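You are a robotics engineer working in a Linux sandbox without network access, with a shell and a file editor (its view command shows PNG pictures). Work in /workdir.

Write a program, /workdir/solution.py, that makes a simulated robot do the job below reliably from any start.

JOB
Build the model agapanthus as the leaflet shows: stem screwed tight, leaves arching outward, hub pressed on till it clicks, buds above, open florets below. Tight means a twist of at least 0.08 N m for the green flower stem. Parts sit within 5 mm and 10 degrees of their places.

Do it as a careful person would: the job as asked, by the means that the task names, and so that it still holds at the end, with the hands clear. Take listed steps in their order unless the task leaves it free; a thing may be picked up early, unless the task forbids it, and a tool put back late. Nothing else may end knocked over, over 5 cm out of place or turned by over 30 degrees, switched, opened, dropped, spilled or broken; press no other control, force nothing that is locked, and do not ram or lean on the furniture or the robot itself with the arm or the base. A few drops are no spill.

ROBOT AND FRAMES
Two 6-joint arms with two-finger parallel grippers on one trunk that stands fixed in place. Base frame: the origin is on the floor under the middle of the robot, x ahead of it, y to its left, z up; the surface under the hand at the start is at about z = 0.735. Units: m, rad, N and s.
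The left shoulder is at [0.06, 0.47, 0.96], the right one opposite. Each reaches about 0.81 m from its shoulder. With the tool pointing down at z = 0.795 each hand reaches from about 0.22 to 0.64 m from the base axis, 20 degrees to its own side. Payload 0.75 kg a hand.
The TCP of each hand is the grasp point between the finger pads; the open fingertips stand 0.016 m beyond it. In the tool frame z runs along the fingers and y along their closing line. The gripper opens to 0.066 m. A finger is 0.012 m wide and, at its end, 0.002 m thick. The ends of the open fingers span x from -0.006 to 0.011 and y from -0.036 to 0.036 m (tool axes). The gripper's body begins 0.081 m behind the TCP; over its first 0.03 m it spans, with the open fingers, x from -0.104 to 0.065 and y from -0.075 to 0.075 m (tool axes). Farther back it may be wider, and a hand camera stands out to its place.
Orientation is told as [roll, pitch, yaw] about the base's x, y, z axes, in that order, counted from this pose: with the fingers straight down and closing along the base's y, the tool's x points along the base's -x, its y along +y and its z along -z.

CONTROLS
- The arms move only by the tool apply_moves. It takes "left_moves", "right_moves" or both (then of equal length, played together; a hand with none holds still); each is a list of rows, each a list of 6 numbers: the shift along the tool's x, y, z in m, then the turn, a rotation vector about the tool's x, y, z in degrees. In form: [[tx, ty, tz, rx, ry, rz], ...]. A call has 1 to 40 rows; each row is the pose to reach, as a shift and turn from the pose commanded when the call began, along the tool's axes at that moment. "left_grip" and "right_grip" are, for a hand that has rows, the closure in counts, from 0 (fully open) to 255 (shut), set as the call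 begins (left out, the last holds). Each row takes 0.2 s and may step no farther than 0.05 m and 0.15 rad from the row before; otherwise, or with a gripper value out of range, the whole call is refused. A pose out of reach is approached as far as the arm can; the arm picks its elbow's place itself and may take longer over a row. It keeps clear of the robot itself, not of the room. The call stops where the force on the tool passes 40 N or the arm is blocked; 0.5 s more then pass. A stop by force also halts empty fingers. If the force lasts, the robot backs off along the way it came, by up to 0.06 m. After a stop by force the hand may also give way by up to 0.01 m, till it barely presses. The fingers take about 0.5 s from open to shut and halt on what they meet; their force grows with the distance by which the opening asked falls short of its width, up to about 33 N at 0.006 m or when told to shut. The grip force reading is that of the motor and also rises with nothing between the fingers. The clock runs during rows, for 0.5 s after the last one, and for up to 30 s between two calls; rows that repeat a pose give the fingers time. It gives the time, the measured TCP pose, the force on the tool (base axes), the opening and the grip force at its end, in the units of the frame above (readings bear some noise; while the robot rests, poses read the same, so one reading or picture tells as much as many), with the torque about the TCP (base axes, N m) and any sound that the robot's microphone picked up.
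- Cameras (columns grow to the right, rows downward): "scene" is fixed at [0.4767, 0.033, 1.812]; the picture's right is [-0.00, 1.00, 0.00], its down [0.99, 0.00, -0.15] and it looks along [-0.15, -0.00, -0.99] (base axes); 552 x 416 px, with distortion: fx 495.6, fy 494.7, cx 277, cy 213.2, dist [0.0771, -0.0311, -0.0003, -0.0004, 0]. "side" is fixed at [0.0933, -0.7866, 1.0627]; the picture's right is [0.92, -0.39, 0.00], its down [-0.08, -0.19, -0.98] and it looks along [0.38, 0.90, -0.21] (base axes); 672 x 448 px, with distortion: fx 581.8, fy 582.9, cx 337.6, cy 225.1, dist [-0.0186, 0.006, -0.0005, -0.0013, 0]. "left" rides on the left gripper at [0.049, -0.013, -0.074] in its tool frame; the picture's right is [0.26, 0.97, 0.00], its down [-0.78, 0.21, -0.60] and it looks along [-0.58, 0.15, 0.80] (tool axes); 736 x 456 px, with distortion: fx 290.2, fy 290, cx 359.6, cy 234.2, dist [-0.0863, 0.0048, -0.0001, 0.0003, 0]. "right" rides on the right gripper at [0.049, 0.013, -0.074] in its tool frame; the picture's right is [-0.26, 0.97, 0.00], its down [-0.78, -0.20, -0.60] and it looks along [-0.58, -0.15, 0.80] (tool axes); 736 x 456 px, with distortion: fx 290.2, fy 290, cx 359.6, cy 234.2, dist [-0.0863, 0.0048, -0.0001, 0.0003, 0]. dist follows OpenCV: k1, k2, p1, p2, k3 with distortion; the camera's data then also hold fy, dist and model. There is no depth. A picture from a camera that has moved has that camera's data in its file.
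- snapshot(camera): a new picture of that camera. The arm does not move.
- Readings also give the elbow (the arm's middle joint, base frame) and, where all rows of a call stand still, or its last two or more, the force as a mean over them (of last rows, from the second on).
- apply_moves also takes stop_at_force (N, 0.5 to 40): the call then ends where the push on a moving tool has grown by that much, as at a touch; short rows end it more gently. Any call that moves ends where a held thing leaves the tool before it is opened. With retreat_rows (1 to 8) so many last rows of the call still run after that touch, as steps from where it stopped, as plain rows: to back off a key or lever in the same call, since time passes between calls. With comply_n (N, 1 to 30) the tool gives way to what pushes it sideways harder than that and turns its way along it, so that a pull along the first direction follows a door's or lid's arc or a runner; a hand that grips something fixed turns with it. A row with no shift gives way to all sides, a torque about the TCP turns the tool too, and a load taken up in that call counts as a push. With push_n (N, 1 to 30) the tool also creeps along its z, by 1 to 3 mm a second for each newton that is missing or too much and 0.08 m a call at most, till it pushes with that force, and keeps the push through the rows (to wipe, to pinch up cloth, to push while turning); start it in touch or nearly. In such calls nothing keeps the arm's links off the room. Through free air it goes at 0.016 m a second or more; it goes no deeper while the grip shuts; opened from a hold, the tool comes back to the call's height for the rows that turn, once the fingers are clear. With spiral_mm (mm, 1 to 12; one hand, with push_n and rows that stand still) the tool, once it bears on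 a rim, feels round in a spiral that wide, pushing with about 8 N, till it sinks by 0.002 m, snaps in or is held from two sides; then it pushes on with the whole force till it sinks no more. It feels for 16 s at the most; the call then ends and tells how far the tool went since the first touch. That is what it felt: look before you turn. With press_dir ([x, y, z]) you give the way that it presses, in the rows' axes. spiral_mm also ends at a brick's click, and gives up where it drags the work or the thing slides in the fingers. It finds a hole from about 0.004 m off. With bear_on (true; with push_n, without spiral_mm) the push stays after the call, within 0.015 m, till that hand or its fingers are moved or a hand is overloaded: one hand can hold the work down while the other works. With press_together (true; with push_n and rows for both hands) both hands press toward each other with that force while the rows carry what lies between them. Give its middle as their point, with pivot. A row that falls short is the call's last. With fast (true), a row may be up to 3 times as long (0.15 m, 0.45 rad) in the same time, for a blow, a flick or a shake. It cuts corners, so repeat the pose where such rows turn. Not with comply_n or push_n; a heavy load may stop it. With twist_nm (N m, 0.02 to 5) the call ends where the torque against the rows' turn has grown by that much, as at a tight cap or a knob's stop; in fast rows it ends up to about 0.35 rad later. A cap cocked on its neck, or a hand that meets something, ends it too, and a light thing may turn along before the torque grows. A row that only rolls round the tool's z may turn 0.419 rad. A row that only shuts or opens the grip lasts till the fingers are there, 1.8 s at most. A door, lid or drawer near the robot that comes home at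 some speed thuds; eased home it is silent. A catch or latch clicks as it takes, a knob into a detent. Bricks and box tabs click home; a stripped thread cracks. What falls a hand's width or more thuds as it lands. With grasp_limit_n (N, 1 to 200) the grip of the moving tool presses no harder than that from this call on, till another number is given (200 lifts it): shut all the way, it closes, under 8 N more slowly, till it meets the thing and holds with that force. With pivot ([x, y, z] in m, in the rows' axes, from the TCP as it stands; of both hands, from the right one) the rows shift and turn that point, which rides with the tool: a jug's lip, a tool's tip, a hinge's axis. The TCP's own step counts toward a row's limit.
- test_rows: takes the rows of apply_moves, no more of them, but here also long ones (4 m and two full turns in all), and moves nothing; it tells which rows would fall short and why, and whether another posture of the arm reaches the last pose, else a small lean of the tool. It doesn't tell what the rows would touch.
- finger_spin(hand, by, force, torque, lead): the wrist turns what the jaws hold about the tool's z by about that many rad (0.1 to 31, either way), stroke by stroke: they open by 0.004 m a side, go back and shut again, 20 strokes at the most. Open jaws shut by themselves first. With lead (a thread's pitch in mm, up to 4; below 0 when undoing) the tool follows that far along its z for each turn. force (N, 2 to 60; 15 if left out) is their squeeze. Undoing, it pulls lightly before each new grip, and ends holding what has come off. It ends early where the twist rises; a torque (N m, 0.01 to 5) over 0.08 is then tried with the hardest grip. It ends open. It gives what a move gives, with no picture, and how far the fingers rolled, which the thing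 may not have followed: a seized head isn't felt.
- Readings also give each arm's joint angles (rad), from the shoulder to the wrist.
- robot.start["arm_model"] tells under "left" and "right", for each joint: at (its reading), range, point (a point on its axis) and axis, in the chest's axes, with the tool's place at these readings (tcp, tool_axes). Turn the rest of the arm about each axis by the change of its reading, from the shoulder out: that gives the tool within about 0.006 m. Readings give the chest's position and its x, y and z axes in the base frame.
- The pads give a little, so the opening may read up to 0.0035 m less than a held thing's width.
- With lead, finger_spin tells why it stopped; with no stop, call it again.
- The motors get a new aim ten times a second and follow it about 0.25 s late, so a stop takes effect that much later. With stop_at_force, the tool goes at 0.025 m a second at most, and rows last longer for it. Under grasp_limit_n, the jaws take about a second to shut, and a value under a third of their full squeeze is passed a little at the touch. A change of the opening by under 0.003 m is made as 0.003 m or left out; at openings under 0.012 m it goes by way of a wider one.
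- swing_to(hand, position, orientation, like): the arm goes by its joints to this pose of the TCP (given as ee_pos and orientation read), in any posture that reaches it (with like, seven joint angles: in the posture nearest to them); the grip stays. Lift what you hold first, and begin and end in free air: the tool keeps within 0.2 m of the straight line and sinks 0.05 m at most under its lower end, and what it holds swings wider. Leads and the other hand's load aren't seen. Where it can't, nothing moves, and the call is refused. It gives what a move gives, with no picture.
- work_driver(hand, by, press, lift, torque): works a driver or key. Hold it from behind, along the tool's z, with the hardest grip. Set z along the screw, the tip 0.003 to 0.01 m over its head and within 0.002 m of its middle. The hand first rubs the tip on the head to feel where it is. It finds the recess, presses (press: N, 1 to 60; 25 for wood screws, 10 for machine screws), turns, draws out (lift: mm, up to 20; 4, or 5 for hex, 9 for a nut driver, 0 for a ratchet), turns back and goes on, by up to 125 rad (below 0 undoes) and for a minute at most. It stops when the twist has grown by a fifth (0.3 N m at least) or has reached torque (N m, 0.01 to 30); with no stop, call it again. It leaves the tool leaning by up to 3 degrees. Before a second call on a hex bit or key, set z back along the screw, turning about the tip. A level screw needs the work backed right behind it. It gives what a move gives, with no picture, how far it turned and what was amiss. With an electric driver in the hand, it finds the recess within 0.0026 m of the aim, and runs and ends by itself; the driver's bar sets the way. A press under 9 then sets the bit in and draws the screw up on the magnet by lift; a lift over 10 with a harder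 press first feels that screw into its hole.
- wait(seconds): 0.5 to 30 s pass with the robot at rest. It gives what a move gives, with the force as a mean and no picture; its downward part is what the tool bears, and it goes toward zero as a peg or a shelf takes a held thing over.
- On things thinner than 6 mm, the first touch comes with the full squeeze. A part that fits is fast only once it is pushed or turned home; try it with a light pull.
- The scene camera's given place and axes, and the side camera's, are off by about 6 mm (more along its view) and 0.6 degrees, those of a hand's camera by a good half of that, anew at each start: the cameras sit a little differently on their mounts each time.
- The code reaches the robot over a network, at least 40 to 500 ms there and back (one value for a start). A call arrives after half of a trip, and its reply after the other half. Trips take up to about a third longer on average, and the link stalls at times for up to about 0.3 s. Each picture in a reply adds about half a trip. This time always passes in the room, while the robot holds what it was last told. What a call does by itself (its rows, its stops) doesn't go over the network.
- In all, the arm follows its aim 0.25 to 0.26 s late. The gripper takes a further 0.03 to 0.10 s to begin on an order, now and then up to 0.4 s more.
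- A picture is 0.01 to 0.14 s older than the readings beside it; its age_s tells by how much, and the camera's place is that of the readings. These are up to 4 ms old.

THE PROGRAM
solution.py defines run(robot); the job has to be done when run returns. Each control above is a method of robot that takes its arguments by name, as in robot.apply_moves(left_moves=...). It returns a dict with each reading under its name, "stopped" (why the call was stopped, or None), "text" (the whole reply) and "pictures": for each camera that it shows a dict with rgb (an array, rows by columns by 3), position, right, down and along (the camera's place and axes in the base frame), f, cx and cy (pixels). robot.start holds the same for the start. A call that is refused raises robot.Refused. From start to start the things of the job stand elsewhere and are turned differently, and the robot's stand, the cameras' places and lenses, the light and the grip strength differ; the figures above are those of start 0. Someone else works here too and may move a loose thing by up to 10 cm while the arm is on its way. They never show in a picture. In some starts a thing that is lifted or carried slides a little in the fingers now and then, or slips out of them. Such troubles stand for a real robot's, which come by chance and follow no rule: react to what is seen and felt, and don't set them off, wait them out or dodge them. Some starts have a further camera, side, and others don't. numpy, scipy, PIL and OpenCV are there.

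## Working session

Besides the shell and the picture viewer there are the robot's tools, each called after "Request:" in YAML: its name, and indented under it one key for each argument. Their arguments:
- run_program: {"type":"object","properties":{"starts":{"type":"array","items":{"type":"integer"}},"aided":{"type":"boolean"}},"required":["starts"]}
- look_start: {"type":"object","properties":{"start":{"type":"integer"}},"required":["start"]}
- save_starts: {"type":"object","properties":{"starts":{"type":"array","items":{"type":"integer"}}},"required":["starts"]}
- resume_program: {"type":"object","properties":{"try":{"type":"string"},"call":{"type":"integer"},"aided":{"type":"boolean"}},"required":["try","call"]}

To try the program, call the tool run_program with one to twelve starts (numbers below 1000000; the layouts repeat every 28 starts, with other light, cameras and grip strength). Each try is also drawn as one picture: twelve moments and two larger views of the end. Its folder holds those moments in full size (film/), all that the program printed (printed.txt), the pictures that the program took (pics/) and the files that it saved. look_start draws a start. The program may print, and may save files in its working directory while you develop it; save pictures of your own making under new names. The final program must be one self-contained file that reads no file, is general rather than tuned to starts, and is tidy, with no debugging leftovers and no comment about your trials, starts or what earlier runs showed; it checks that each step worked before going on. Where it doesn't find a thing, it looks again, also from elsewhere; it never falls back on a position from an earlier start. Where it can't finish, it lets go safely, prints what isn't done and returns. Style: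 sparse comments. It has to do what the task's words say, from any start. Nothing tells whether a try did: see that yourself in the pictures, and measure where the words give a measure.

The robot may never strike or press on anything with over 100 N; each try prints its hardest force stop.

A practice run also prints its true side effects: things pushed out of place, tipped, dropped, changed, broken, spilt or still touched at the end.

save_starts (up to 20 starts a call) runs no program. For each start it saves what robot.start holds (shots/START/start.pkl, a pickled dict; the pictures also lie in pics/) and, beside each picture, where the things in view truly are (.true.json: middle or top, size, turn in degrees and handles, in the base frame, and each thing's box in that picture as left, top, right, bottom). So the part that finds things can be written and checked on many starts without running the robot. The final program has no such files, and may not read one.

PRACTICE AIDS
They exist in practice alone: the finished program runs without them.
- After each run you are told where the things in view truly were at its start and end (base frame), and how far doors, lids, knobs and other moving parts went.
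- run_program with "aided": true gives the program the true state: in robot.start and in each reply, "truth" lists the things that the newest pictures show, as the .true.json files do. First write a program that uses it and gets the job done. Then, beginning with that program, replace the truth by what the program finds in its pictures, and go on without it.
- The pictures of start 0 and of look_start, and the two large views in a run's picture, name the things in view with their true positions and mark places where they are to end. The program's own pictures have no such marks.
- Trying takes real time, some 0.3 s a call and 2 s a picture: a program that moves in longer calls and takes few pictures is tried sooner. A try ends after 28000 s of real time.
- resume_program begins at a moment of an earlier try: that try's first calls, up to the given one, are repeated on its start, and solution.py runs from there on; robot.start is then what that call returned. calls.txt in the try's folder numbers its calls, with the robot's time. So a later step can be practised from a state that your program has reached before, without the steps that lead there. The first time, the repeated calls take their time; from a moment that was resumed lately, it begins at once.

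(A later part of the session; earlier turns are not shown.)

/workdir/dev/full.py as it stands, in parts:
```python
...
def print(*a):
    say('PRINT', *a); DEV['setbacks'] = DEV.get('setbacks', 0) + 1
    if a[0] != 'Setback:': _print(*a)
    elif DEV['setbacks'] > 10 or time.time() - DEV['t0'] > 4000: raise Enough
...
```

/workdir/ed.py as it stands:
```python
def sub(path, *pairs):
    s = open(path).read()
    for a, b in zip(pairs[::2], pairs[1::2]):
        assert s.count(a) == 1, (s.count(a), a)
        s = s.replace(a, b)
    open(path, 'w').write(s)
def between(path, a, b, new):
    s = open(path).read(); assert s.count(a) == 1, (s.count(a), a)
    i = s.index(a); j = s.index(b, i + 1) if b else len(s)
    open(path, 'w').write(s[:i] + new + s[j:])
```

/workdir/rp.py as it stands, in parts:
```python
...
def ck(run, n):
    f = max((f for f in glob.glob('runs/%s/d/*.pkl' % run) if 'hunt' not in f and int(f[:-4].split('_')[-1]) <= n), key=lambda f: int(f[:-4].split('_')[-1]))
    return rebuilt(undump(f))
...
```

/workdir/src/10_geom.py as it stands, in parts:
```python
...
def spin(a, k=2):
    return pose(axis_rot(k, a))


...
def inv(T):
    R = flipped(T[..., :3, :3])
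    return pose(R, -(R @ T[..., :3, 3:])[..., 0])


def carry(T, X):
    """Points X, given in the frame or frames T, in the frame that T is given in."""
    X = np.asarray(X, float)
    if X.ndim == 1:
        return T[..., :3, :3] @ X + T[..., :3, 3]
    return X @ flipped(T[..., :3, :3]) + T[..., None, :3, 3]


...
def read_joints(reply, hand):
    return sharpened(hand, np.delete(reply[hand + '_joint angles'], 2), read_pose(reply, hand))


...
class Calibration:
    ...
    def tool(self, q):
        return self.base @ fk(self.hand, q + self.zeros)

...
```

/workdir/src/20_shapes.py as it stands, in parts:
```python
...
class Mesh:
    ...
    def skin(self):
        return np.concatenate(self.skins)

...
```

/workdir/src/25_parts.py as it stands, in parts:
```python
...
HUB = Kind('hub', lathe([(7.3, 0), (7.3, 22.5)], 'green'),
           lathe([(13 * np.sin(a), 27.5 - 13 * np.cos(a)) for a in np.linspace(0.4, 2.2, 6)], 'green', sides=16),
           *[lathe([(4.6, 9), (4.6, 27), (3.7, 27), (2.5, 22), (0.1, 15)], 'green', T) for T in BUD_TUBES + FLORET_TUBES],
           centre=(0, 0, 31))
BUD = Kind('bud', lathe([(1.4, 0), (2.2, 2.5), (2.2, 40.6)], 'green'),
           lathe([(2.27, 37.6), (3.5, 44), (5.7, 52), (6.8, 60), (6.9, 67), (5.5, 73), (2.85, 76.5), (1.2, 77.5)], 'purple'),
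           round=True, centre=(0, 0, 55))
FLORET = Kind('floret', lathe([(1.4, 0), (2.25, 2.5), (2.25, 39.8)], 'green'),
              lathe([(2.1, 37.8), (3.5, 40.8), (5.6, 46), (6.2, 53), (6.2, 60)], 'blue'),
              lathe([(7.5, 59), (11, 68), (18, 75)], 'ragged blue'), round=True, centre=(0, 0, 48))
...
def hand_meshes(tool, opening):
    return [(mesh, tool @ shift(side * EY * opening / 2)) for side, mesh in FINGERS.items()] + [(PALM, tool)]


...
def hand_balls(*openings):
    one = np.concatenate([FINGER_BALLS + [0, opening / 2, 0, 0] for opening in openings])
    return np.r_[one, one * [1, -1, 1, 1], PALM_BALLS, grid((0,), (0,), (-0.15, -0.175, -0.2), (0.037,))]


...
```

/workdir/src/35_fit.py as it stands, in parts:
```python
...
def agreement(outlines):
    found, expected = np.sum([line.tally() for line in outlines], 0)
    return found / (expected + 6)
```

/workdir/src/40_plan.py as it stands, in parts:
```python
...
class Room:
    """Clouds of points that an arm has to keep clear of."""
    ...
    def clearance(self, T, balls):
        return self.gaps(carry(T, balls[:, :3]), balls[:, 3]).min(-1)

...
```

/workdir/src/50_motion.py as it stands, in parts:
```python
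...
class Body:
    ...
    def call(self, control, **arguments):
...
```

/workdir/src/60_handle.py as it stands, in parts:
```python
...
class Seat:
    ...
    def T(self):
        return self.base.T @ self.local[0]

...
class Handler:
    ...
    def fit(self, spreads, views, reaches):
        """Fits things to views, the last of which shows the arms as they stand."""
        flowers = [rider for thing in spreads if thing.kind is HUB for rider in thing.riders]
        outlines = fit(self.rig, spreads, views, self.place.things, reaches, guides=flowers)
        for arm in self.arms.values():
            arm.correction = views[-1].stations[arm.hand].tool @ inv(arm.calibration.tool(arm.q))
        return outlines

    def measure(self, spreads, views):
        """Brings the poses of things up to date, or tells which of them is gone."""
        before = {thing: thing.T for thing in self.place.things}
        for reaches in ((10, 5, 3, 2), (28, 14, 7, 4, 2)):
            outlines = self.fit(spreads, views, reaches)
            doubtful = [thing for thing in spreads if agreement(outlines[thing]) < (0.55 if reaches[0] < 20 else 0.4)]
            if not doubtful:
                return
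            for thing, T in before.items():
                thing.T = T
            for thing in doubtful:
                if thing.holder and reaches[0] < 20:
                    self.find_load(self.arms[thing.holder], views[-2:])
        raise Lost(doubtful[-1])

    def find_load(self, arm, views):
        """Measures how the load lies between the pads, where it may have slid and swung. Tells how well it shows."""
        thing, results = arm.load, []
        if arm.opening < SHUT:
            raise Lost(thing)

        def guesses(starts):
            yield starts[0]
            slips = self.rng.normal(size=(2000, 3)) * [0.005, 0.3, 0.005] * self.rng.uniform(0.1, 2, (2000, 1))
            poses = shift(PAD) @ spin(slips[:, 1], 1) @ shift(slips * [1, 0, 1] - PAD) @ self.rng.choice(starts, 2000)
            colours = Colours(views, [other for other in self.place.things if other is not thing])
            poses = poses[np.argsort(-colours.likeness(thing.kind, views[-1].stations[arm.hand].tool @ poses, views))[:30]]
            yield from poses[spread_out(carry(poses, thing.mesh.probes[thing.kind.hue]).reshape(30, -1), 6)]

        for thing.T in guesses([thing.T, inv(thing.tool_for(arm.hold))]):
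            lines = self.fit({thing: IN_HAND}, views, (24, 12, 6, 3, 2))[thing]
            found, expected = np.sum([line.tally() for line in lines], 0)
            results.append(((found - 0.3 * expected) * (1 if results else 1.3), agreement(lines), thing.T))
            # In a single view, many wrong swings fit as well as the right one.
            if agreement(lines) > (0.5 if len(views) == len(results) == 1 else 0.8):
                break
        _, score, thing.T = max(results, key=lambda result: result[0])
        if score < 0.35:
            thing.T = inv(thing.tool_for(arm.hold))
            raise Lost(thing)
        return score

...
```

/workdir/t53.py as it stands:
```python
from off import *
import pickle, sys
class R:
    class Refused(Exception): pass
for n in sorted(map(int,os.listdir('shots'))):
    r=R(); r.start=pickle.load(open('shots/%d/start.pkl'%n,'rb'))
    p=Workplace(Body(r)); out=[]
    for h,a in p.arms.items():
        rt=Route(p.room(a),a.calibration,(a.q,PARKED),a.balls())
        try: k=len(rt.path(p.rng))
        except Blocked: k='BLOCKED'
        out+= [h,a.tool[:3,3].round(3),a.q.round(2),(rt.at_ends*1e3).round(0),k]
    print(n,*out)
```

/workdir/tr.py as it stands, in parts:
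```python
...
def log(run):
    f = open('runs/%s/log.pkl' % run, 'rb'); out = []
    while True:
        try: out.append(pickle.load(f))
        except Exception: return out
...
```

```bash
cd /workdir && cat > e_.py <<'EOF'
from ed import *
p = 'src/60_handle.py'
sub(p, '''        before = {thing: thing.T for thing in self.place.things}
        for reaches''', '''        for thing in spreads:
            if thing.kind is HUB and not thing.holder and thing.T[2, 2] < 0.9:
                self.find_turn(thing, spreads[thing], views)
        before = {thing: thing.T for thing in self.place.things}
        for reaches''')
sub(p, '''    def find_load(self''', '''    def find_turn(self, hub, spread, views):
        """Tries several turns of a hub that lies on its side, since its outline fits fairly well at wrong ones, too."""
        start, results = hub.T, [(0.55, hub.T)]
        for hub.T in start @ spin(np.radians([0, 14, -14, 29, -29])):
            results.append((agreement(self.fit({hub: spread}, views, (10, 5, 3, 2))[hub]), hub.T))
            if results[-1][0] > 0.87:
                break
        hub.T = max(results, key=lambda result: result[0])[1]

    def find_load(self''')
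EOF
python e_.py; python mv.py 041_start49 | tail -20; awk -F'[][ ]' '$2>=1090 && $2<=1173' runs/041_start49/trace.txt | grep -v "drive\|measure" | cut -c1-140
```

```text
041_start49
   1152 floret [0.401, -0.14, 0.958]->[-10, -49, -213]
   0
[1091 t1613 w2255 c165] travel left [ 0.57  0.78  1.21 -0.13  1.06 -0.46]
[1099 t1622 w2264 c165] grip left 0.0035
[1101 t1624 w2269 c166] PASS left 5 [0.38 0.11 0.84]
[1102 t1634 w2282 c167] travel left [0.53 0.67 1.59 0.97 1.17 2.58]
[1105 t1646 w2299 c167] travel right [ 1.24  0.74  1.23 -0.51  0.69 -1.23]
[1117 t1656 w2314 c168] grip right 0.011
[1121 t1660 w2322 c168] INSERT floret right 2.2
[1122 t1668 w2332 c169] travel right [0.45 0.2  1.35 0.   1.35 0.  ]
[1124 t1683 w2352 c170] travel left [ 1.4   0.75  1.58 -2.26  1.22 -2.51]
[1128 t1696 w2368 c171] travel right [0.45 0.53 2.23 1.94 1.78 2.62]
[1130 t1696 w2371 c172] sight aside 0.4 over mouth 16.6 turn 1.0
[1134 t1699 w2376 c172] sight aside 0.7 over mouth 6.7 turn 0.3
[1141 t1704 w2384 c173] sight aside 0.4 over mouth 2.3 turn 0.5
[1144 t1707 w2391 c174] sight aside 0.9 over mouth -3.1 turn 0.3
[1147 t1709 w2401 c175] sight aside 0.9 over mouth -7.5 turn 2.1
[1150 t1711 w2411 c175] sight aside 0.7 over mouth -12.8 turn 0.2
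[1152 t1716 w2423 c175] apply_moves {'heard': 'thud'}
[1154 t1716 w2425 c175] CLOSEUPS [ 0.343 -0.129  0.965] []
[1154 t1716 w2425 c175] confirm True 0.86 floret [ 378.7 -104.6  943.8] z[-0.81 -0.43  0.39] yaw -147
[1154 t1716 w2425 c175] HOLDS True floret [0.8 0.2 7.2]
[1155 t1719 w2428 c176] travel left [ 1.61  0.51  1.6  -1.48  1.18 -2.72]
[1157 t1726 w2434 c176] travel left [ 1.06  0.27  1.31 -0.11  1.02 -1.54]
[1159 t1732 w2440 c177] travel right [0.02 0.37 2.11 1.48 1.33 0.85]
[1162 t1736 w2445 c177] travel right [ 0.3  -0.17  2.31  1.23  0.94  0.42]
[1163 t1736 w2446 c177] CLOSEUPS [ 0.389 -0.098  0.833] []
[1163 t1736 w2446 c177] confirm True 0.96 stem [388.5 -97.9 774.8] z[0. 0. 1.] yaw 14
[1163 t1736 w2446 c177] HOLDS True stem [ 0.1 -0.5  0. ]
[1163 t1736 w2446 c177] CLOSEUPS [ 0.435 -0.087  0.812] []
[1163 t1736 w2447 c177] confirm True 0.96 leaf [419.2 -90.4 759.6] z[0.06 0.01 1.  ] yaw 14
[1163 t1736 w2447 c177] HOLDS True leaf [0.4 0.  3.7]
[1163 t1736 w2447 c177] CLOSEUPS [ 0.377 -0.051  0.812] []
[1163 t1736 w2447 c177] confirm True 0.98 leaf [380.9 -67.3 759.5] z[-0.01  0.06  1.  ] yaw 104
[1163 t1736 w2447 c177] HOLDS True leaf [ 0.4 -0.1  3.6]
[1163 t1736 w2447 c177] CLOSEUPS [ 0.342 -0.109  0.812] []
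[1163 t1736 w2447 c178] confirm True 0.94 leaf [ 357.9 -105.6  759.5] z[-0.06 -0.01  1.  ] yaw -166
[1163 t1736 w2447 c178] HOLDS True leaf [ 0.4 -0.   3.6]
[1163 t1736 w2447 c178] CLOSEUPS [ 0.4   -0.145  0.812] []
[1163 t1736 w2447 c178] confirm True 0.96 leaf [ 396.1 -128.6  759.6] z[ 0.02 -0.06  1.  ] yaw -76
[1163 t1736 w2447 c178] HOLDS True leaf [ 0.5 -0.   3.7]
[1163 t1736 w2447 c178] CLOSEUPS [ 0.388 -0.098  0.94 ] []
[1163 t1736 w2447 c178] confirm True 0.87 hub [388.5 -97.9 909.3] z[-0. -0.  1.] yaw 141
[1163 t1736 w2447 c178] HOLDS True hub [0.  0.6 1.3]
[1163 t1736 w2447 c178] CLOSEUPS [ 0.384 -0.095  1.005] []
[1163 t1736 w2447 c178] confirm True 0.79 bud [388.8 -97.2 950.2] z[-0.05 -0.08  1.  ] yaw 141
[1163 t1736 w2447 c178] HOLDS True bud [ 0.8 -0.2  5.4]
[1163 t1736 w2447 c178] CLOSEUPS [ 0.348 -0.097  0.992] []
[1163 t1736 w2448 c178] confirm True 0.82 bud [381.9 -97.8 948.5] z[-0.61  0.05  0.79] yaw 177
[1163 t1736 w2448 c178] HOLDS True bud [ 0.6 -0.2  5.4]
[1163 t1736 w2448 c178] CLOSEUPS [ 0.372 -0.134  0.993] []
[1163 t1736 w2448 c178] confirm True 0.8 bud [ 385.9 -104.1  948.7] z[-0.23 -0.58  0.78] yaw -111
[1163 t1736 w2448 c178] HOLDS True bud [0.7 0.  6.5]
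[1163 t1736 w2448 c178] CLOSEUPS [ 0.42  -0.124  0.992] []
[1163 t1736 w2448 c178] confirm True 0.91 bud [ 393.6 -102.5  948.6] z[ 0.5  -0.3   0.81] yaw -38
[1163 t1736 w2448 c178] HOLDS True bud [ 0.6 -0.   5.8]
[1163 t1736 w2448 c178] CLOSEUPS [ 0.422 -0.075  0.992] []
[1163 t1736 w2448 c178] confirm True 0.81 bud [394.  -94.  948.7] z[0.54 0.29 0.79] yaw 33
[1163 t1736 w2448 c178] HOLDS True bud [0.6 0.1 6.6]
[1163 t1736 w2448 c178] CLOSEUPS [ 0.379 -0.058  0.992] []
[1163 t1736 w2448 c179] confirm True 0.88 bud [386.8 -91.2 948.8] z[-0.23  0.53  0.82] yaw 105
[1163 t1736 w2448 c179] HOLDS True bud [0.6 0.2 5.4]
[1163 t1736 w2448 c179] CLOSEUPS [ 0.344 -0.065  0.962] []
[1163 t1736 w2448 c179] confirm True 0.86 floret [379.3 -90.8 943.5] z[-0.69  0.61  0.39] yaw 141
[1163 t1736 w2448 c179] HOLDS True floret [ 0.5 -0.3  6. ]
[1163 t1736 w2448 c179] CLOSEUPS [ 0.339 -0.125  0.962] []
[1163 t1736 w2448 c179] confirm True 0.88 floret [ 378.9 -104.4  943.6] z[-0.8  -0.45  0.39] yaw -147
[1163 t1736 w2448 c179] HOLDS True floret [ 0.7 -0.2  6.1]
[1163 t1736 w2448 c179] CLOSEUPS [ 0.403 -0.152  0.961] []
[1163 t1736 w2449 c179] confirm False 0.02 floret [ 391.7 -109.3  943.8] z[ 0.23 -0.9   0.37] yaw -74
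[1163 t1736 w2449 c179] CLOSEUPS [ 0.403 -0.153  0.962] []
[1164 t1743 w2454 c179] travel right [0.72 0.39 0.95 0.07 1.71 2.75]
[1166 t1749 w2459 c180] travel right [0.23 0.58 1.06 1.07 1.84 0.32]
[1168 t1753 w2463 c180] travel right [0.75 0.37 0.92 0.13 1.81 0.09]
[1169 t1753 w2464 c180] confirm False 0.0 floret [ 391.5 -109.4  943.8] z[ 0.26 -0.89  0.37] yaw -74
[1169 t1753 w2464 c180] FORGET floret [ 391.5 -109.4  943.8] z[ 0.26 -0.89  0.37] yaw -74
[1169 t1753 w2464 c180] CLOSEUPS [ 0.445 -0.1    0.962] ['floret']
[1169 t1753 w2464 c180] confirm True 0.93 floret [400.1 -98.5 943.7] z[ 0.93 -0.03  0.37] yaw -2
[1169 t1753 w2464 c180] HOLDS True floret [ 0.6 -0.2  6.6]
[1169 t1753 w2464 c180] CLOSEUPS [ 0.409 -0.045  0.961] ['floret']
[1169 t1753 w2465 c180] confirm True 0.83 floret [392.4 -87.1 943.8] z[0.34 0.86 0.37] yaw 69
[1169 t1753 w2465 c180] HOLDS True floret [ 0.7 -0.2  6.4]
[1170 t1759 w2469 c180] travel left [-0.15 -0.35  1.75  0.    1.35  0.  ]
[1171 t1762 w2472 c180] travel right [-0.15 -0.35  1.75  0.    1.35  0.  ]
[1173 t1762 w2474 c180] CLOSEUPS [ 0.404 -0.152  0.765] ['floret']
```

```bash
cd /workdir && cat hit.py t48.py tr.py | head -70; cat src/50_motion.py
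```

```text
# hit.py RUN hand calls : nearest things per arm part
from rp import *
run,hand=sys.argv[1:3]; F=Fake(run)
for n in map(int,sys.argv[3:]):
    b=ck(run,n); b.body.read(F.L[n]); a=b.arms[hand]; print(n,'q',a.q,'f',a.force,a.torque,'\n',a.tool[:3].round(3))
    C={t.kind.name+str(i):cKDTree(carry(t.T,t.mesh.skin)) for i,t in enumerate(b.place.things) if not t.holder}; C['stand']=cKDTree(STAND.skin); C['other']=cKDTree(a.other.cloud())
    for name,(m,T) in zip('f+ f- palm upper fore wrist'.split(),a.meshes(a.q)):
        X=carry(T,m.skin); D={k:c.query(X)[0] for k,c in C.items()}; print(' ',name,[(k,round(D[k].min()*1e3),(carry(inv(a.tool),X[D[k].argmin()])*1e3).round().tolist()) for k in sorted(D,key=lambda k:D[k].min())[:2]])
import sys, numpy as np
from tr import log
L = log(sys.argv[1])
for d in L[int(sys.argv[2]) - 1:int(sys.argv[3])]:
    print(d['n'], d['call'][:5], d.get('left_force', ''), d.get('right_force', ''), *['%s%d,%d,%d/%d' % (t['name'].split()[-1][0], *np.rint(np.array(t['centre']) * 1e3), t['tilt']) for t in d['truth'] if t['centre'][2] > 0.9 or 'plinth' in t['name']])
import pickle, sys
def log(run):
    f = open('runs/%s/log.pkl' % run, 'rb'); out = []
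    while True:
        try: out.append(pickle.load(f))
        except Exception: return out
if __name__ == '__main__':
    L = log(sys.argv[1])
    for n in sys.argv[3:]:
        d = next(d for d in L[::-1] if d['n'] <= int(n) and d.get('truth'))
        print(d['n'], *[{k: v for k, v in t.items() if k not in ('name', 'box')} for t in d['truth'] if sys.argv[2] in t['name']], sep='\n  ')


# ------------------------------------------------------------------ motion

OPEN, SHUT = 0.0659, 0.0002
STIFFNESS = np.array([43.0, 265, 227, 78, 37, 10.4])


class Arm:
    """One arm. Its joints sag and stick, so what it is told (its aim) is kept apart from where it is (q)."""
    SAG = np.array([0, 45, 18, 78, 40, 0]) / 1000
    STICKING = np.array([2.5, 8.5, 8, 3, 5, 4.5]) / 1000
    STICKING_UNDER_LOAD = np.array([0, 19, 0, 0, 0, 0]) / 1000
    LEAST_TURN = np.array([0.7, 2, 2, 2, 2, 2]) / 1000

    def __init__(self, body, hand):
        self.body, self.hand, self.calibration = body, hand, body.rig.arms[hand]
        self.q = self.aim = self.opening = self.force = self.torque = self.load = self.hold = None
        self.aim_known = False
        self.bias, self.correction = np.zeros(6), np.eye(4)

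    @property
    def other(self):
        return self.body.arms[OTHER[self.hand]]

    @property
    def tool(self):
        return self.correction @ self.calibration.tool(self.q)

    def joints(self, T):
        return self.calibration.joints(inv(self.correction) @ T)

    def balls(self, opening=None):
        balls = hand_balls(self.opening if opening is None else opening)
        return balls if self.load is None else np.r_[balls, load_balls(self.load.kind, self.load.T)]

    def meshes(self, q):
        return arm_meshes(self.hand, q + self.calibration.zeros, self.calibration.tool(q), self.opening)

    def cloud(self, q=None):
        """Points on the arm and its load, as it stands or at the joint angles q."""
        q = self.q if q is None else q
        return cloud_of(self.meshes(q) + ([(self.load.mesh, self.calibration.tool(q) @ self.load.T)] if self.load else []))

    def lag(self, q, way):
        """How far beyond their aim the joints come to rest after turning in the directions `way`."""
        tool, elbow, wrist = chain(self.hand, q[..., None, :] + 1e-5 * np.eye(7, 6))
        height = 0.35 * elbow[..., 2] + 0.55 * wrist[..., 2] + 0.45 * tool[..., 2, 3]
        load = (height[..., 6:] - height[..., :6]) / 1e-5
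        return self.bias + self.SAG * load - (self.STICKING + self.STICKING_UNDER_LOAD * np.abs(load)) * way

    def lose_aim(self):
        self.aim, self.aim_known = self.q - np.clip(0, self.lag(self.q, 1), self.lag(self.q, -1)), False

    def send(self, aims, **options):
        """Runs through joint aims, with further rows where they lie too far apart."""
        aims = np.r_[[self.aim], aims]
        while True:
            poses = fk(self.hand, aims)
            steps = twist_to(poses[:-1], poses[1:])
            long = np.nonzero((norm(steps[:, :3], axis=1) > 0.148) | (norm(steps[:, 3:], axis=1) > 0.049))[0]
            if not len(long):
                break
            aims = np.insert(aims, long + 1, (aims[long] + aims[long + 1]) / 2, 0)
        for first in range(1, len(aims), 40):
            rows = twist_to(np.eye(4), inv(poses[first - 1]) @ poses[first:first + 40])
            options[self.hand + '_moves'] = np.c_[rows[:, 3:], np.degrees(rows[:, :3])].tolist()
            reply = self.body.call('apply_moves', **options)
            self.aim = aims[first:first + 40][-1]
            trouble = reply['stopped'] or next((reply[key] for key in reply if 'out of reach' in key), None)
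            if trouble:
                self.lose_aim()
                self.other.lose_aim()
                raise Failure('the %s arm stopped: %s' % (self.hand, trouble))

    def regain_aim(self):
        T = fk(self.hand, self.aim)
        self.body.call('swing_to', hand=self.hand, position=T[:3, 3].tolist(), like=np.insert(self.aim, 2, 0).tolist(),
                       orientation=Rotation.from_matrix(T[:3, :3] @ DOWN).as_euler('xyz').tolist())
        self.aim_known = True

    def travel(self, goal, room):
        """Goes to the joint angles `goal` by a free way, the more slowly the closer things are."""
        route = Route(room, self.calibration, (self.q, goal), self.balls())
        path = route.low_path(self.body.rng) if self.load else route.path(self.body.rng)
        gaps, poses = route.gaps(path[1:]), fk(self.hand, path)
        steps = twist_to(poses[:-1], poses[1:])
        pace = np.clip(gaps / HORIZON, 0.25, 1) ** 1.3
        rows = np.r_[0, np.cumsum(np.maximum(norm(steps[:, :3], axis=1) / 0.13, norm(steps[:, 3:], axis=1) / 0.04) / pace)]
        marks = np.linspace(0, rows[-1], 2 + int(rows[-1]))
        marks = np.r_[marks[:-1], marks[-1] - marks[1] * np.array([0.4, 0.1, 0])]
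        path = np.stack([np.interp(marks, rows, joint) for joint in path.T], 1)
        aims = path[1:] - self.lag(path[1:], np.tanh(np.diff(path, axis=0) / np.diff(marks)[:, None].clip(1e-6) / 0.002))
        if not self.aim_known:
            freest = np.interp(marks[1:], rows[1:], gaps).argmax()
            self.send(aims[:freest + 1])
            self.regain_aim()
            aims = aims[freest:]
        self.send(np.r_[aims, aims[-1:], [goal - self.lag(goal, 0)]])
        self.bias, self.correction = np.zeros(6), np.eye(4)
        if norm((fk(self.hand, self.q) - poses[-1])[:3, 3]) > 0.007:
            self.regain_aim()

    def drive(self, path, learning=0.0, force=(0, 0, 0), point=PAD, **options):
        """Follows a short joint path, while a point of the tool pushes with a force."""
        torques = jacobian(self.hand, self.q + self.calibration.zeros).T @ np.r_[np.cross(self.tool[:3, :3] @ point, force), force]
        way = np.clip(np.diff(np.r_[[self.q], path], axis=0) * len(path) / self.LEAST_TURN, -1, 1)
        self.send(path - self.lag(path, way) + torques / STIFFNESS, **options)
        self.bias = np.clip(self.bias + learning * np.clip(self.q - path[-1], -0.006, 0.006), -0.012, 0.012)

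    def step(self, goal, stride=0.0025, **manner):
        """Moves the tool straight to a pose nearby."""
        twist = twist_to(self.tool, goal)
        count = 1 + int(max(norm(twist[3:]), 0.08 * norm(twist[:3])) / stride)
        path = self.joints(nudged(self.tool, np.linspace(0, 1, count + 1)[1:, None] * twist))[0]
        self.drive(self.q + wrap(path - self.q), **manner)

    def turns_for(self, moves, point, joints):
        """Small turns of some of the joints that shift a point of the tool."""
        J = jacobian(self.hand, self.q + self.calibration.zeros)
        J = np.r_[0.03 * J[:3], J[3:] - skew(self.tool[:3, :3] @ point) @ J[:3]] * joints
        return moves @ np.linalg.pinv(J)[:, 3:].T

    def nudge(self, move, point=PAD, learning=0.3):
        """Shifts a point of the tool by a few millimetres without the shoulder, which sticks the most."""
        goal = self.q + self.turns_for(move, point, [1, 0, 1, 1, 1, 1])
        self.drive(np.linspace(self.q, goal, 2 + int(norm(move) / 0.0025))[1:], learning)

    def roll(self, by, centre, **manner):
        """Turns the upright hand about its pads, which stay over a centre."""
        path = self.q + np.linspace(0, SIDE[self.hand] * by, 2 + int(abs(by) / 0.14))[1:, None] * np.eye(6)[5]
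        misses = centre - carry(self.correction @ self.calibration.tool(path), PAD)
        self.drive(path + self.turns_for(misses * [1, 1, 0], PAD, [1, 0, 0, 1, 1, 0]), **manner)

    def drag(self, move):
        """Slides a heavy thing over the table, taking up a part of its weight; returns how far it came."""
        start, pull, length = self.tool, 1.0, norm(move)
        for _ in range(60):
            done = (self.tool[:3, 3] - start[:3, 3]) @ unit(move)
            if done > length - 0.004:
                break
            ahead = min(0.012, length - done)
            self.step(shift((done + ahead) * unit(move)) @ start, 0.004, force=pull * unit(move) + 5 * EZ)
            made = (self.tool[:3, 3] - start[:3, 3]) @ unit(move) - done
            pull = np.clip(pull + 0.7 * np.clip(1 - made / ahead, -1, 1), 0, 10)
        self.step(self.tool)
        return (self.tool[:3, 3] - start[:3, 3]) * [1, 1, 0]

    def reach(self, goal, tolerance=0.001, point=PAD, tries=8, stride=0.0025):
        """Brings a point of the tool to where the pose `goal` puts it; returns how far off it stays."""
        for _ in range(tries):
            miss = carry(goal, point) - carry(self.tool, point)
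            if norm(miss) > 0.0045 or norm(twist_to(self.tool, goal)[:3]) > 0.04:
                self.step(goal, stride, learning=0.15)
            elif norm(miss) > tolerance:
                self.nudge(0.8 * miss, point)
        return norm(carry(goal, point) - carry(self.tool, point))

    def grip(self, opening, **options):
        counts = int(np.clip(round(255 * (1 - opening / OPEN)), 0, 255))
        if abs(opening - self.opening) > 0.001 or not opening:
            self.send([self.aim], **{self.hand + '_grip': counts}, **options)


class Body:
    """The robot: its arms, its cameras and its microphone."""

    def __init__(self, robot):
        self.robot, self.rng = robot, np.random.default_rng(0)
        pictures = robot.start['pictures']
        self.rig = Rig({hand: inv(read_pose(robot.start, hand)) @ given_pose(pictures[hand]) for hand in HANDS})
        self.arms = {hand: Arm(self, hand) for hand in HANDS}
        self.fixed = {name: Station((0.012, 0.008), given_pose(pictures[name])) for name in pictures if name not in HANDS}
        self.clicked = False
        self.read(robot.start)
        for arm in self.arms.values():
            arm.lose_aim()

    def read(self, reply):
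        for hand, arm in self.arms.items():
            arm.q, arm.opening = read_joints(reply, hand), reply[hand + '_opening']
            arm.force, arm.torque = np.array(reply[hand + '_force']), np.array(reply[hand + '_ft_torque'])
        self.clicked |= any(sound in str(reply.get('heard')) for sound in ('click', 'snap'))

    def call(self, control, **arguments):
        try:
            reply = getattr(self.robot, control)(**arguments)
        except self.robot.Refused as refusal:
            raise Failure('%s was refused: %s' % (control, refusal)) from None
        if 'left_ee_pos' in reply:
            self.read(reply)
        return reply

    def look(self, *cameras):
        pictures = {name: self.call('snapshot', camera=name)['pictures'][name] for name in cameras}
        stations = dict(self.fixed)
        for hand, arm in self.arms.items():
            stations[hand] = Station((0.0015, 0.0005), calibration=arm.calibration, q=arm.q)
        openings = {hand: arm.opening for hand, arm in self.arms.items()}
        return [View(picture, name, stations, openings) for name, picture in pictures.items()]
```

```bash
cd /workdir && cat > t73.py <<'EOF'
# gaps between the hand and the riders along a release:  t73.py RUN hand call(of the draw-back) 
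from rp import *
run, hand, n = sys.argv[1], sys.argv[2], int(sys.argv[3]); L = {d['n']: d for d in log(run)}
b = ck(run, n); a = b.arms[hand]
fl = [t for t in b.plinth.stack if t.kind in (FLORET, BUD)]
qs = [read_joints(L[k], hand) for k in (n - 2, n - 1, n)]; ops = [L[k][hand + '_opening'] for k in (n - 2, n - 1, n)]
print(ops, np.round(L[n]['args'][hand + '_moves'], 4)[[0, 3, -1]])
for s, q, o in [(-1, qs[0], ops[0])] + [(s, qs[1] + s * (qs[2] - qs[1]), ops[2]) for s in np.linspace(0, 1, 6)]:
    T = a.calibration.tool(q); X = np.concatenate([carry(P, np.r_[m.skin]) for m, P in hand_meshes(T, o)]); tree = cKDTree(X); out = []
    for t in fl:
        d, k = tree.query(carry(t.T, t.mesh.skin))
        if d.min() < 0.012: out.append('%s%s %.1f at tool%s part%s' % (t.kind.name, (t.centre * 1e3).round(), d.min() * 1e3, (carry(inv(T), X[k[d.argmin()]]) * 1e3).round(), (t.mesh.skin[d.argmin()] * 1e3).round()))
    print('%.1f' % s, (T[:3, 3] * 1e3).round(1), *out)
print(T[:3, :3].round(2))
for k in (n - 3, n - 1, n, n + 1): print(k, [(np.array(t['centre']) * 1e3).round().tolist() for t in L[k]['truth'] if 'floret' in t['name']])
EOF
python t73.py 041_start49 right 1152; python t73.py 035_start17 left 874 2>&1 | tail -16;  python t73.py 035_start17 right 874 2>&1 | tail -16
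```

```text
Traceback (most recent call last):
  File "/workdir/t73.py", line 6, in <module>
    qs = [read_joints(L[k], hand) for k in (n - 2, n - 1, n)]; ops = [L[k][hand + '_opening'] for k in (n - 2, n - 1, n)]
          ~~~~~~~~~~~^^^^^^^^^^^^
  File "src/10_geom.py", line 192, in read_joints
    return sharpened(hand, np.delete(reply[hand + '_joint angles'], 2), read_pose(reply, hand))
                                     ~~~~~^^^^^^^^^^^^^^^^^^^^^^^^
KeyError: 'left_joint angles'
Traceback (most recent call last):
  File "/workdir/t73.py", line 6, in <module>
    qs = [read_joints(L[k], hand) for k in (n - 2, n - 1, n)]; ops = [L[k][hand + '_opening'] for k in (n - 2, n - 1, n)]
          ~~~~~~~~~~~^^^^^^^^^^^^
  File "src/10_geom.py", line 192, in read_joints
    return sharpened(hand, np.delete(reply[hand + '_joint angles'], 2), read_pose(reply, hand))
                                     ~~~~~^^^^^^^^^^^^^^^^^^^^^^^^
KeyError: 'right_joint angles'Traceback (most recent call last):
  File "/workdir/t73.py", line 6, in <module>
    qs = [read_joints(L[k], hand) for k in (n - 2, n - 1, n)]; ops = [L[k][hand + '_opening'] for k in (n - 2, n - 1, n)]
          ~~~~~~~~~~~^^^^^^^^^^^^
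  File "src/10_geom.py", line 192, in read_joints
    return sharpened(hand, np.delete(reply[hand + '_joint angles'], 2), read_pose(reply, hand))
                                     ~~~~~^^^^^^^^^^^^^^^^^^^^^^^^
KeyError: 'right_joint angles'
```

```bash
cd /workdir && sed -i "s/^qs = /at = lambda k: next(L[j] for j in range(k, 0, -1) if 'left_ee_pos' in L[j])\nqs = /; s/read_joints(L\[k\], hand)/read_joints(at(k), hand)/; s/ops = \[L\[k\]/ops = [at(k)/" t73.py; python t73.py 041_start49 right 1152; grep "^\[87[0-4] " runs/035_start17/trace.txt | grep -v measure | cut -c1-120; grep INSERT runs/035_start17/trace.txt | awk -F'[][ ]' '$2<874' | tail -1
```

```text
[0.011, 0.0212, 0.0212] [[ 0.0003  0.0051 -0.0061  0.1019  0.2753  0.6554]
 [ 0.0032  0.0074 -0.017   0.0704  0.2589  0.4727]
 [ 0.0089  0.0094 -0.0345 -0.0294  0.0783 -0.2508]]
-1.0 [ 340.6 -140.   964.7] floret[ 403. -153.  961.] 5.3 at tool[ 27. -36. -51.] part[  9. -16.  75.]
0.0 [ 340.6 -140.3  964.5] floret[ 403. -153.  961.] 1.5 at tool[ 27. -41. -51.] part[  9. -16.  75.]
0.2 [ 342.1 -145.4  959.7] floret[ 403. -153.  961.] 3.7 at tool[ 27. -41. -47.] part[ 12. -12.  75.]
0.4 [ 343.4 -150.6  954.9] floret[ 403. -153.  961.] 4.9 at tool[ 23. -40. -37.] part[  9. -16.  75.]
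0.6 [ 344.7 -155.9  950.2] floret[ 403. -153.  961.] 9.0 at tool[ 23. -40. -37.] part[ 12. -12.  75.]
0.8 [ 345.8 -161.2  945.6]
1.0 [ 346.8 -166.6  941.1]
[[ 0.76 -0.63 -0.16]
 [ 0.35  0.19  0.92]
 [-0.55 -0.75  0.36]]
1149 [[400.0, -141.0, 957.0], [435.0, -98.0, 958.0], [403.0, -52.0, 959.0], [352.0, -67.0, 958.0], [350.0, -122.0, 961.0]]
1151 [[401.0, -140.0, 958.0], [435.0, -98.0, 958.0], [404.0, -53.0, 958.0], [352.0, -67.0, 958.0], [350.0, -123.0, 959.0]]
1152 [[391.0, -189.0, 745.0], [434.0, -97.0, 958.0], [404.0, -53.0, 958.0], [353.0, -66.0, 958.0], [348.0, -119.0, 959.0]]
1153 [[391.0, -189.0, 745.0], [434.0, -97.0, 958.0], [404.0, -53.0, 958.0], [353.0, -66.0, 958.0], [348.0, -119.0, 959.0]]
[870 t1358 w2122 c123] sight aside 0.6 over mouth -8.2 turn 0.2
[871 t1360 w2130 c123]   drive 3 [ 0.5  0.3 -0.2] [-1.6 -3.1  3. ] 0.011 
[873 t1360 w2134 c123] sight aside 0.6 over mouth -13.4 turn 0.9
[874 t1362 w2141 c123] apply_moves {'heard': 'thud'}
[846 t1319 w2034 c112] INSERT floret right 1.2
```

```bash
cd /workdir && python t73.py 035_start17 right 875; cat > t74.py <<'EOF'
# smallest gap between the releasing hand and seated flowers, for all flower insertions
from rp import *
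rows = []
for r in sorted(glob.glob('runs/039_*') + glob.glob('runs/04*')):
    run = r[5:]; L = {d['n']: d for d in log(run)}
    T = [(int(l[1:].split()[0]), l.split('] ', 1)[1].strip()) for l in open(r + '/trace.txt') if l[0] == '[' and '] ' in l]
    for i, (n, l) in enumerate(T):
        if not l.startswith(('INSERT floret', 'INSERT bud')): continue
        hand = l.split()[2]; end = next((k for k, m in T[i:] if m.startswith(('CLOSEUPS', 'PRINT'))), None)
        if not end or L[end - 3]['call'] != 'apply_moves' or hand + '_grip' not in L[end - 3]['args']: continue
        b = ck(run, n); a = b.arms[hand]; fl = [t for t in b.plinth.stack if t.kind in (FLORET, BUD)]
        if not fl: continue
        room = Room([carry(t.T, t.mesh.skin) for t in fl], 0); q0, q1 = (read_joints(L[k], hand) for k in (end - 3, end - 2)); o = L[end - 2][hand + '_opening']
        g = room.clearance(a.calibration.tool(np.linspace(q0, q1, 6)), hand_balls(o))
        rows.append((g.min() * 1e3, run, end - 2, l, o * 1e3, (g * 1e3).round(1), L[end - 2].get('heard')))
print(len(rows), np.percentile([r[0] for r in rows], [1, 5, 10, 25, 50]).round(1))
for r in sorted(rows, key=lambda r: r[0])[:22]: print(*r[1:])
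EOF
python t74.py
```

```text
[0.011, 0.0232, 0.0232] [[ 0.0014 -0.0048 -0.0071  1.0251  0.6126  0.0527]
 [ 0.0043 -0.0073 -0.0174  1.0846  0.6433  0.1432]
 [ 0.01   -0.0123 -0.0382  1.2175  0.6972  0.3226]]
-1.0 [380.2 -92.5 965.6] bud[355. -81. 991.] 8.3 at tool[ 15.  21. -13.] part[ 4.  0. 44.]
0.0 [380.4 -92.2 965.7] bud[355. -81. 991.] 3.2 at tool[15. 26. -9.] part[ 5.  0. 48.]
0.2 [375.2 -94.6 961.2] bud[355. -81. 991.] 7.0 at tool[14. 24. -6.] part[ 4.  0. 44.]
0.4 [370.  -97.2 956.8] bud[355. -81. 991.] 11.2 at tool[12. 21.  2.] part[ 3.  0. 42.]
0.6 [364.7 -99.9 952.6]
0.8 [ 359.5 -102.6  948.7]
1.0 [ 354.4 -105.6  944.9]
[[-0.42 -0.44  0.79]
 [ 0.81  0.21  0.55]
 [-0.41  0.87  0.27]]
872 [[373.0, 504.0, 773.0], [379.0, -72.0, 961.0], [388.0, -21.0, 958.0], [528.0, 188.0, 745.0], [416.0, 162.0, 745.0]]
874 [[373.0, 504.0, 773.0], [379.0, -74.0, 958.0], [382.0, -28.0, 790.0], [528.0, 188.0, 745.0], [416.0, 162.0, 745.0]]
875 [[373.0, 504.0, 773.0], [380.0, -73.0, 958.0], [487.0, -121.0, 747.0], [528.0, 188.0, 745.0], [416.0, 162.0, 745.0]]
876 [[373.0, 504.0, 773.0], [380.0, -73.0, 958.0], [487.0, -121.0, 747.0], [528.0, 188.0, 745.0], [416.0, 162.0, 745.0]]
289 [1.4 2.5 3.  4.1 6.7]
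040_start36 961 INSERT floret right 1.1 19.2 [ 0.7  4.1  7.5 12.7 19.  25.6] None
040_start37 1115 INSERT floret left 0.7 35.4 [ 1.2  3.8  6.9 11.3 16.5 22.3] None
040_start45 947 INSERT floret left 1.9 17.8 [ 1.3  5.5 10.6 15.4 20.6 25. ] None
040_start34 1046 INSERT floret left 0.8 23.400000000000002 [ 1.4  6.4 10.7 15.8 20.5 22. ] None
039_start31 1077 INSERT floret left 0.3 38.9 [ 1.7  5.6  9.2 12.9 17.6 18.9] None
039_start55 1143 INSERT floret left 0.4 39.199999999999996 [ 1.8  5.8  9.4 12.5 16.2 17.7] None
041_start52 680 INSERT bud left 0.9 29.5 [ 1.9  6.1 10.2 14.9 19.2 23.6] None
040_start34 1189 INSERT floret left 0.6 35.1 [ 1.9  3.8  7.2 11.5 16.8 22.3] None
041_start50 682 INSERT bud left 0.1 41.4 [ 1.9  5.3  8.1 10.6 13.7 17. ] None
040_start35 1007 INSERT floret right 1.9 13.0 [ 1.9  5.3  8.8 12.7 18.3 24.3] None
041_start49 1152 INSERT floret right 2.2 21.2 [ 2.3  5.7  7.8 11.  15.6 19.8] thud
040_start35 793 INSERT bud left 0.7 35.7 [ 2.4  7.2 11.7 16.6 21.2 25.6] None
040_start45 772 INSERT bud left 0.1 41.6 [ 2.4  5.9  9.4 13.2 18.1 23.5] None
041_start53 1207 INSERT floret left 0.5 35.2 [ 2.4  4.9  9.3 14.3 20.1 25.3] None
041_start47 1067 INSERT floret left 0.4 29.1 [ 3.6  2.5  4.2  7.7 12.1 15.6] None
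040_start40 1044 INSERT floret left 1.2 29.0 [2.5 4.8 7.8 9.2 9.1 8.6] None
039_start33 986 INSERT floret left 0.5 41.300000000000004 [ 2.5  6.   9.4 12.7 17.  14.7] None
040_start40 994 INSERT floret left 0.3 35.0 [ 2.6  6.1 10.9 14.8 19.2 23.6] None
039_start41 1060 INSERT floret left 0.4 39.199999999999996 [ 2.6  6.3  9.6 12.5 15.9 20.2] None
040_start44 960 INSERT floret left 0.4 39.0 [ 2.6  6.4  9.8 12.8 16.4 20.9] None
041_start54 998 INSERT floret left 0.4 39.199999999999996 [ 2.6  5.9  9.2 12.3 15.9 20. ] None
039_start29 1035 INSERT floret left 0.3 35.0 [ 2.7  7.3 11.5 16.3 20.6 24.8] None
```

```bash
cd /workdir; cat build.py; OMP_NUM_THREADS=1 timeout 560 python mock.py 028_start5 2>&1 | tail -8
```

```text
import sys, glob
names = [a for a in sys.argv[1:] if '/' not in a]; res = [a for a in sys.argv[1:] if '/' in a]
files = sorted(glob.glob('/workdir/src/*.py')) + ['/workdir/dev/%s.py' % n for n in names]
open('/workdir/solution.py', 'w').write(''.join(open(f).read() for f in files) + ('RESUME = %r\n' % (res[0] if res else None) if names else ''))
compile(open('/workdir/solution.py').read(), 'solution.py', 'exec')
    r = old(*a, **k)
  File "src/60_handle.py", line 287, in insert
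    self.line_up(seat, visit)
    ~~~~~~~~~~~~^^^^^^^^^^^^^
  File "src/60_handle.py", line 238, in line_up
    if self.find_load(arm, self.body.look(*HANDS)) > least:
       ^^^^^^^^^^^^^^^^^^^^^^^^^^^^^^^^^^^^^^^^^^^^^^^^^^^
TypeError: '>' not supported between instances of 'NoneType' and 'float'
```

```bash
cd /workdir && grep -n "find_load\|Handler.measure\|measure" mock.py | head
```

```text
30:Handler.find_load = lambda *a: None
```

```bash
cd /workdir && sed -i 's/Handler.find_load = lambda \*a: None/Handler.find_load = lambda *a: 1; Handler.find_turn = lambda *a: None/' mock.py; (OMP_NUM_THREADS=1 timeout 500 python mock.py 028_start5 2>&1 | tail -5) & OMP_NUM_THREADS=1 timeout 500 python t53.py | grep -c BLOCKED; wait
```

```text
0
028_start5 cpu 60 t 1080 calls 476 pics 400 [ 0.37 -0.06] slide[-0.08 -0.01] R0:0.0 st:0.0 | R20:0.1 le:0.6 | R14:0.5 le:0.2 | R14:0.4 le:0.2 | R8:0.2 le:0.2 | R0:0.4 hu:0.1 | L7:0.3 bu:0.1 | L7:0.3 bu:0.1 | L8:0.4 bu:1.0 | L5:0.0 bu:0.0 | L8:0.4 bu:0.2 | L6:0.2 bu:0.1 | L5:0.2 fl:0.7 | L20:0.1 fl:0.5 | L26:0.2 >2 fl:0.5 | L19:1.2 fl:0.5 | L19:1.4 fl:0.4 | <The agapanthus is built.>
```

```bash
cd /workdir && python build.py log full && rm -rf src_042 && cp -r src src_042 && df -h /workdir | tail -1
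```

```text
/dev/vda        252G  5.1G   77G   7% /
```

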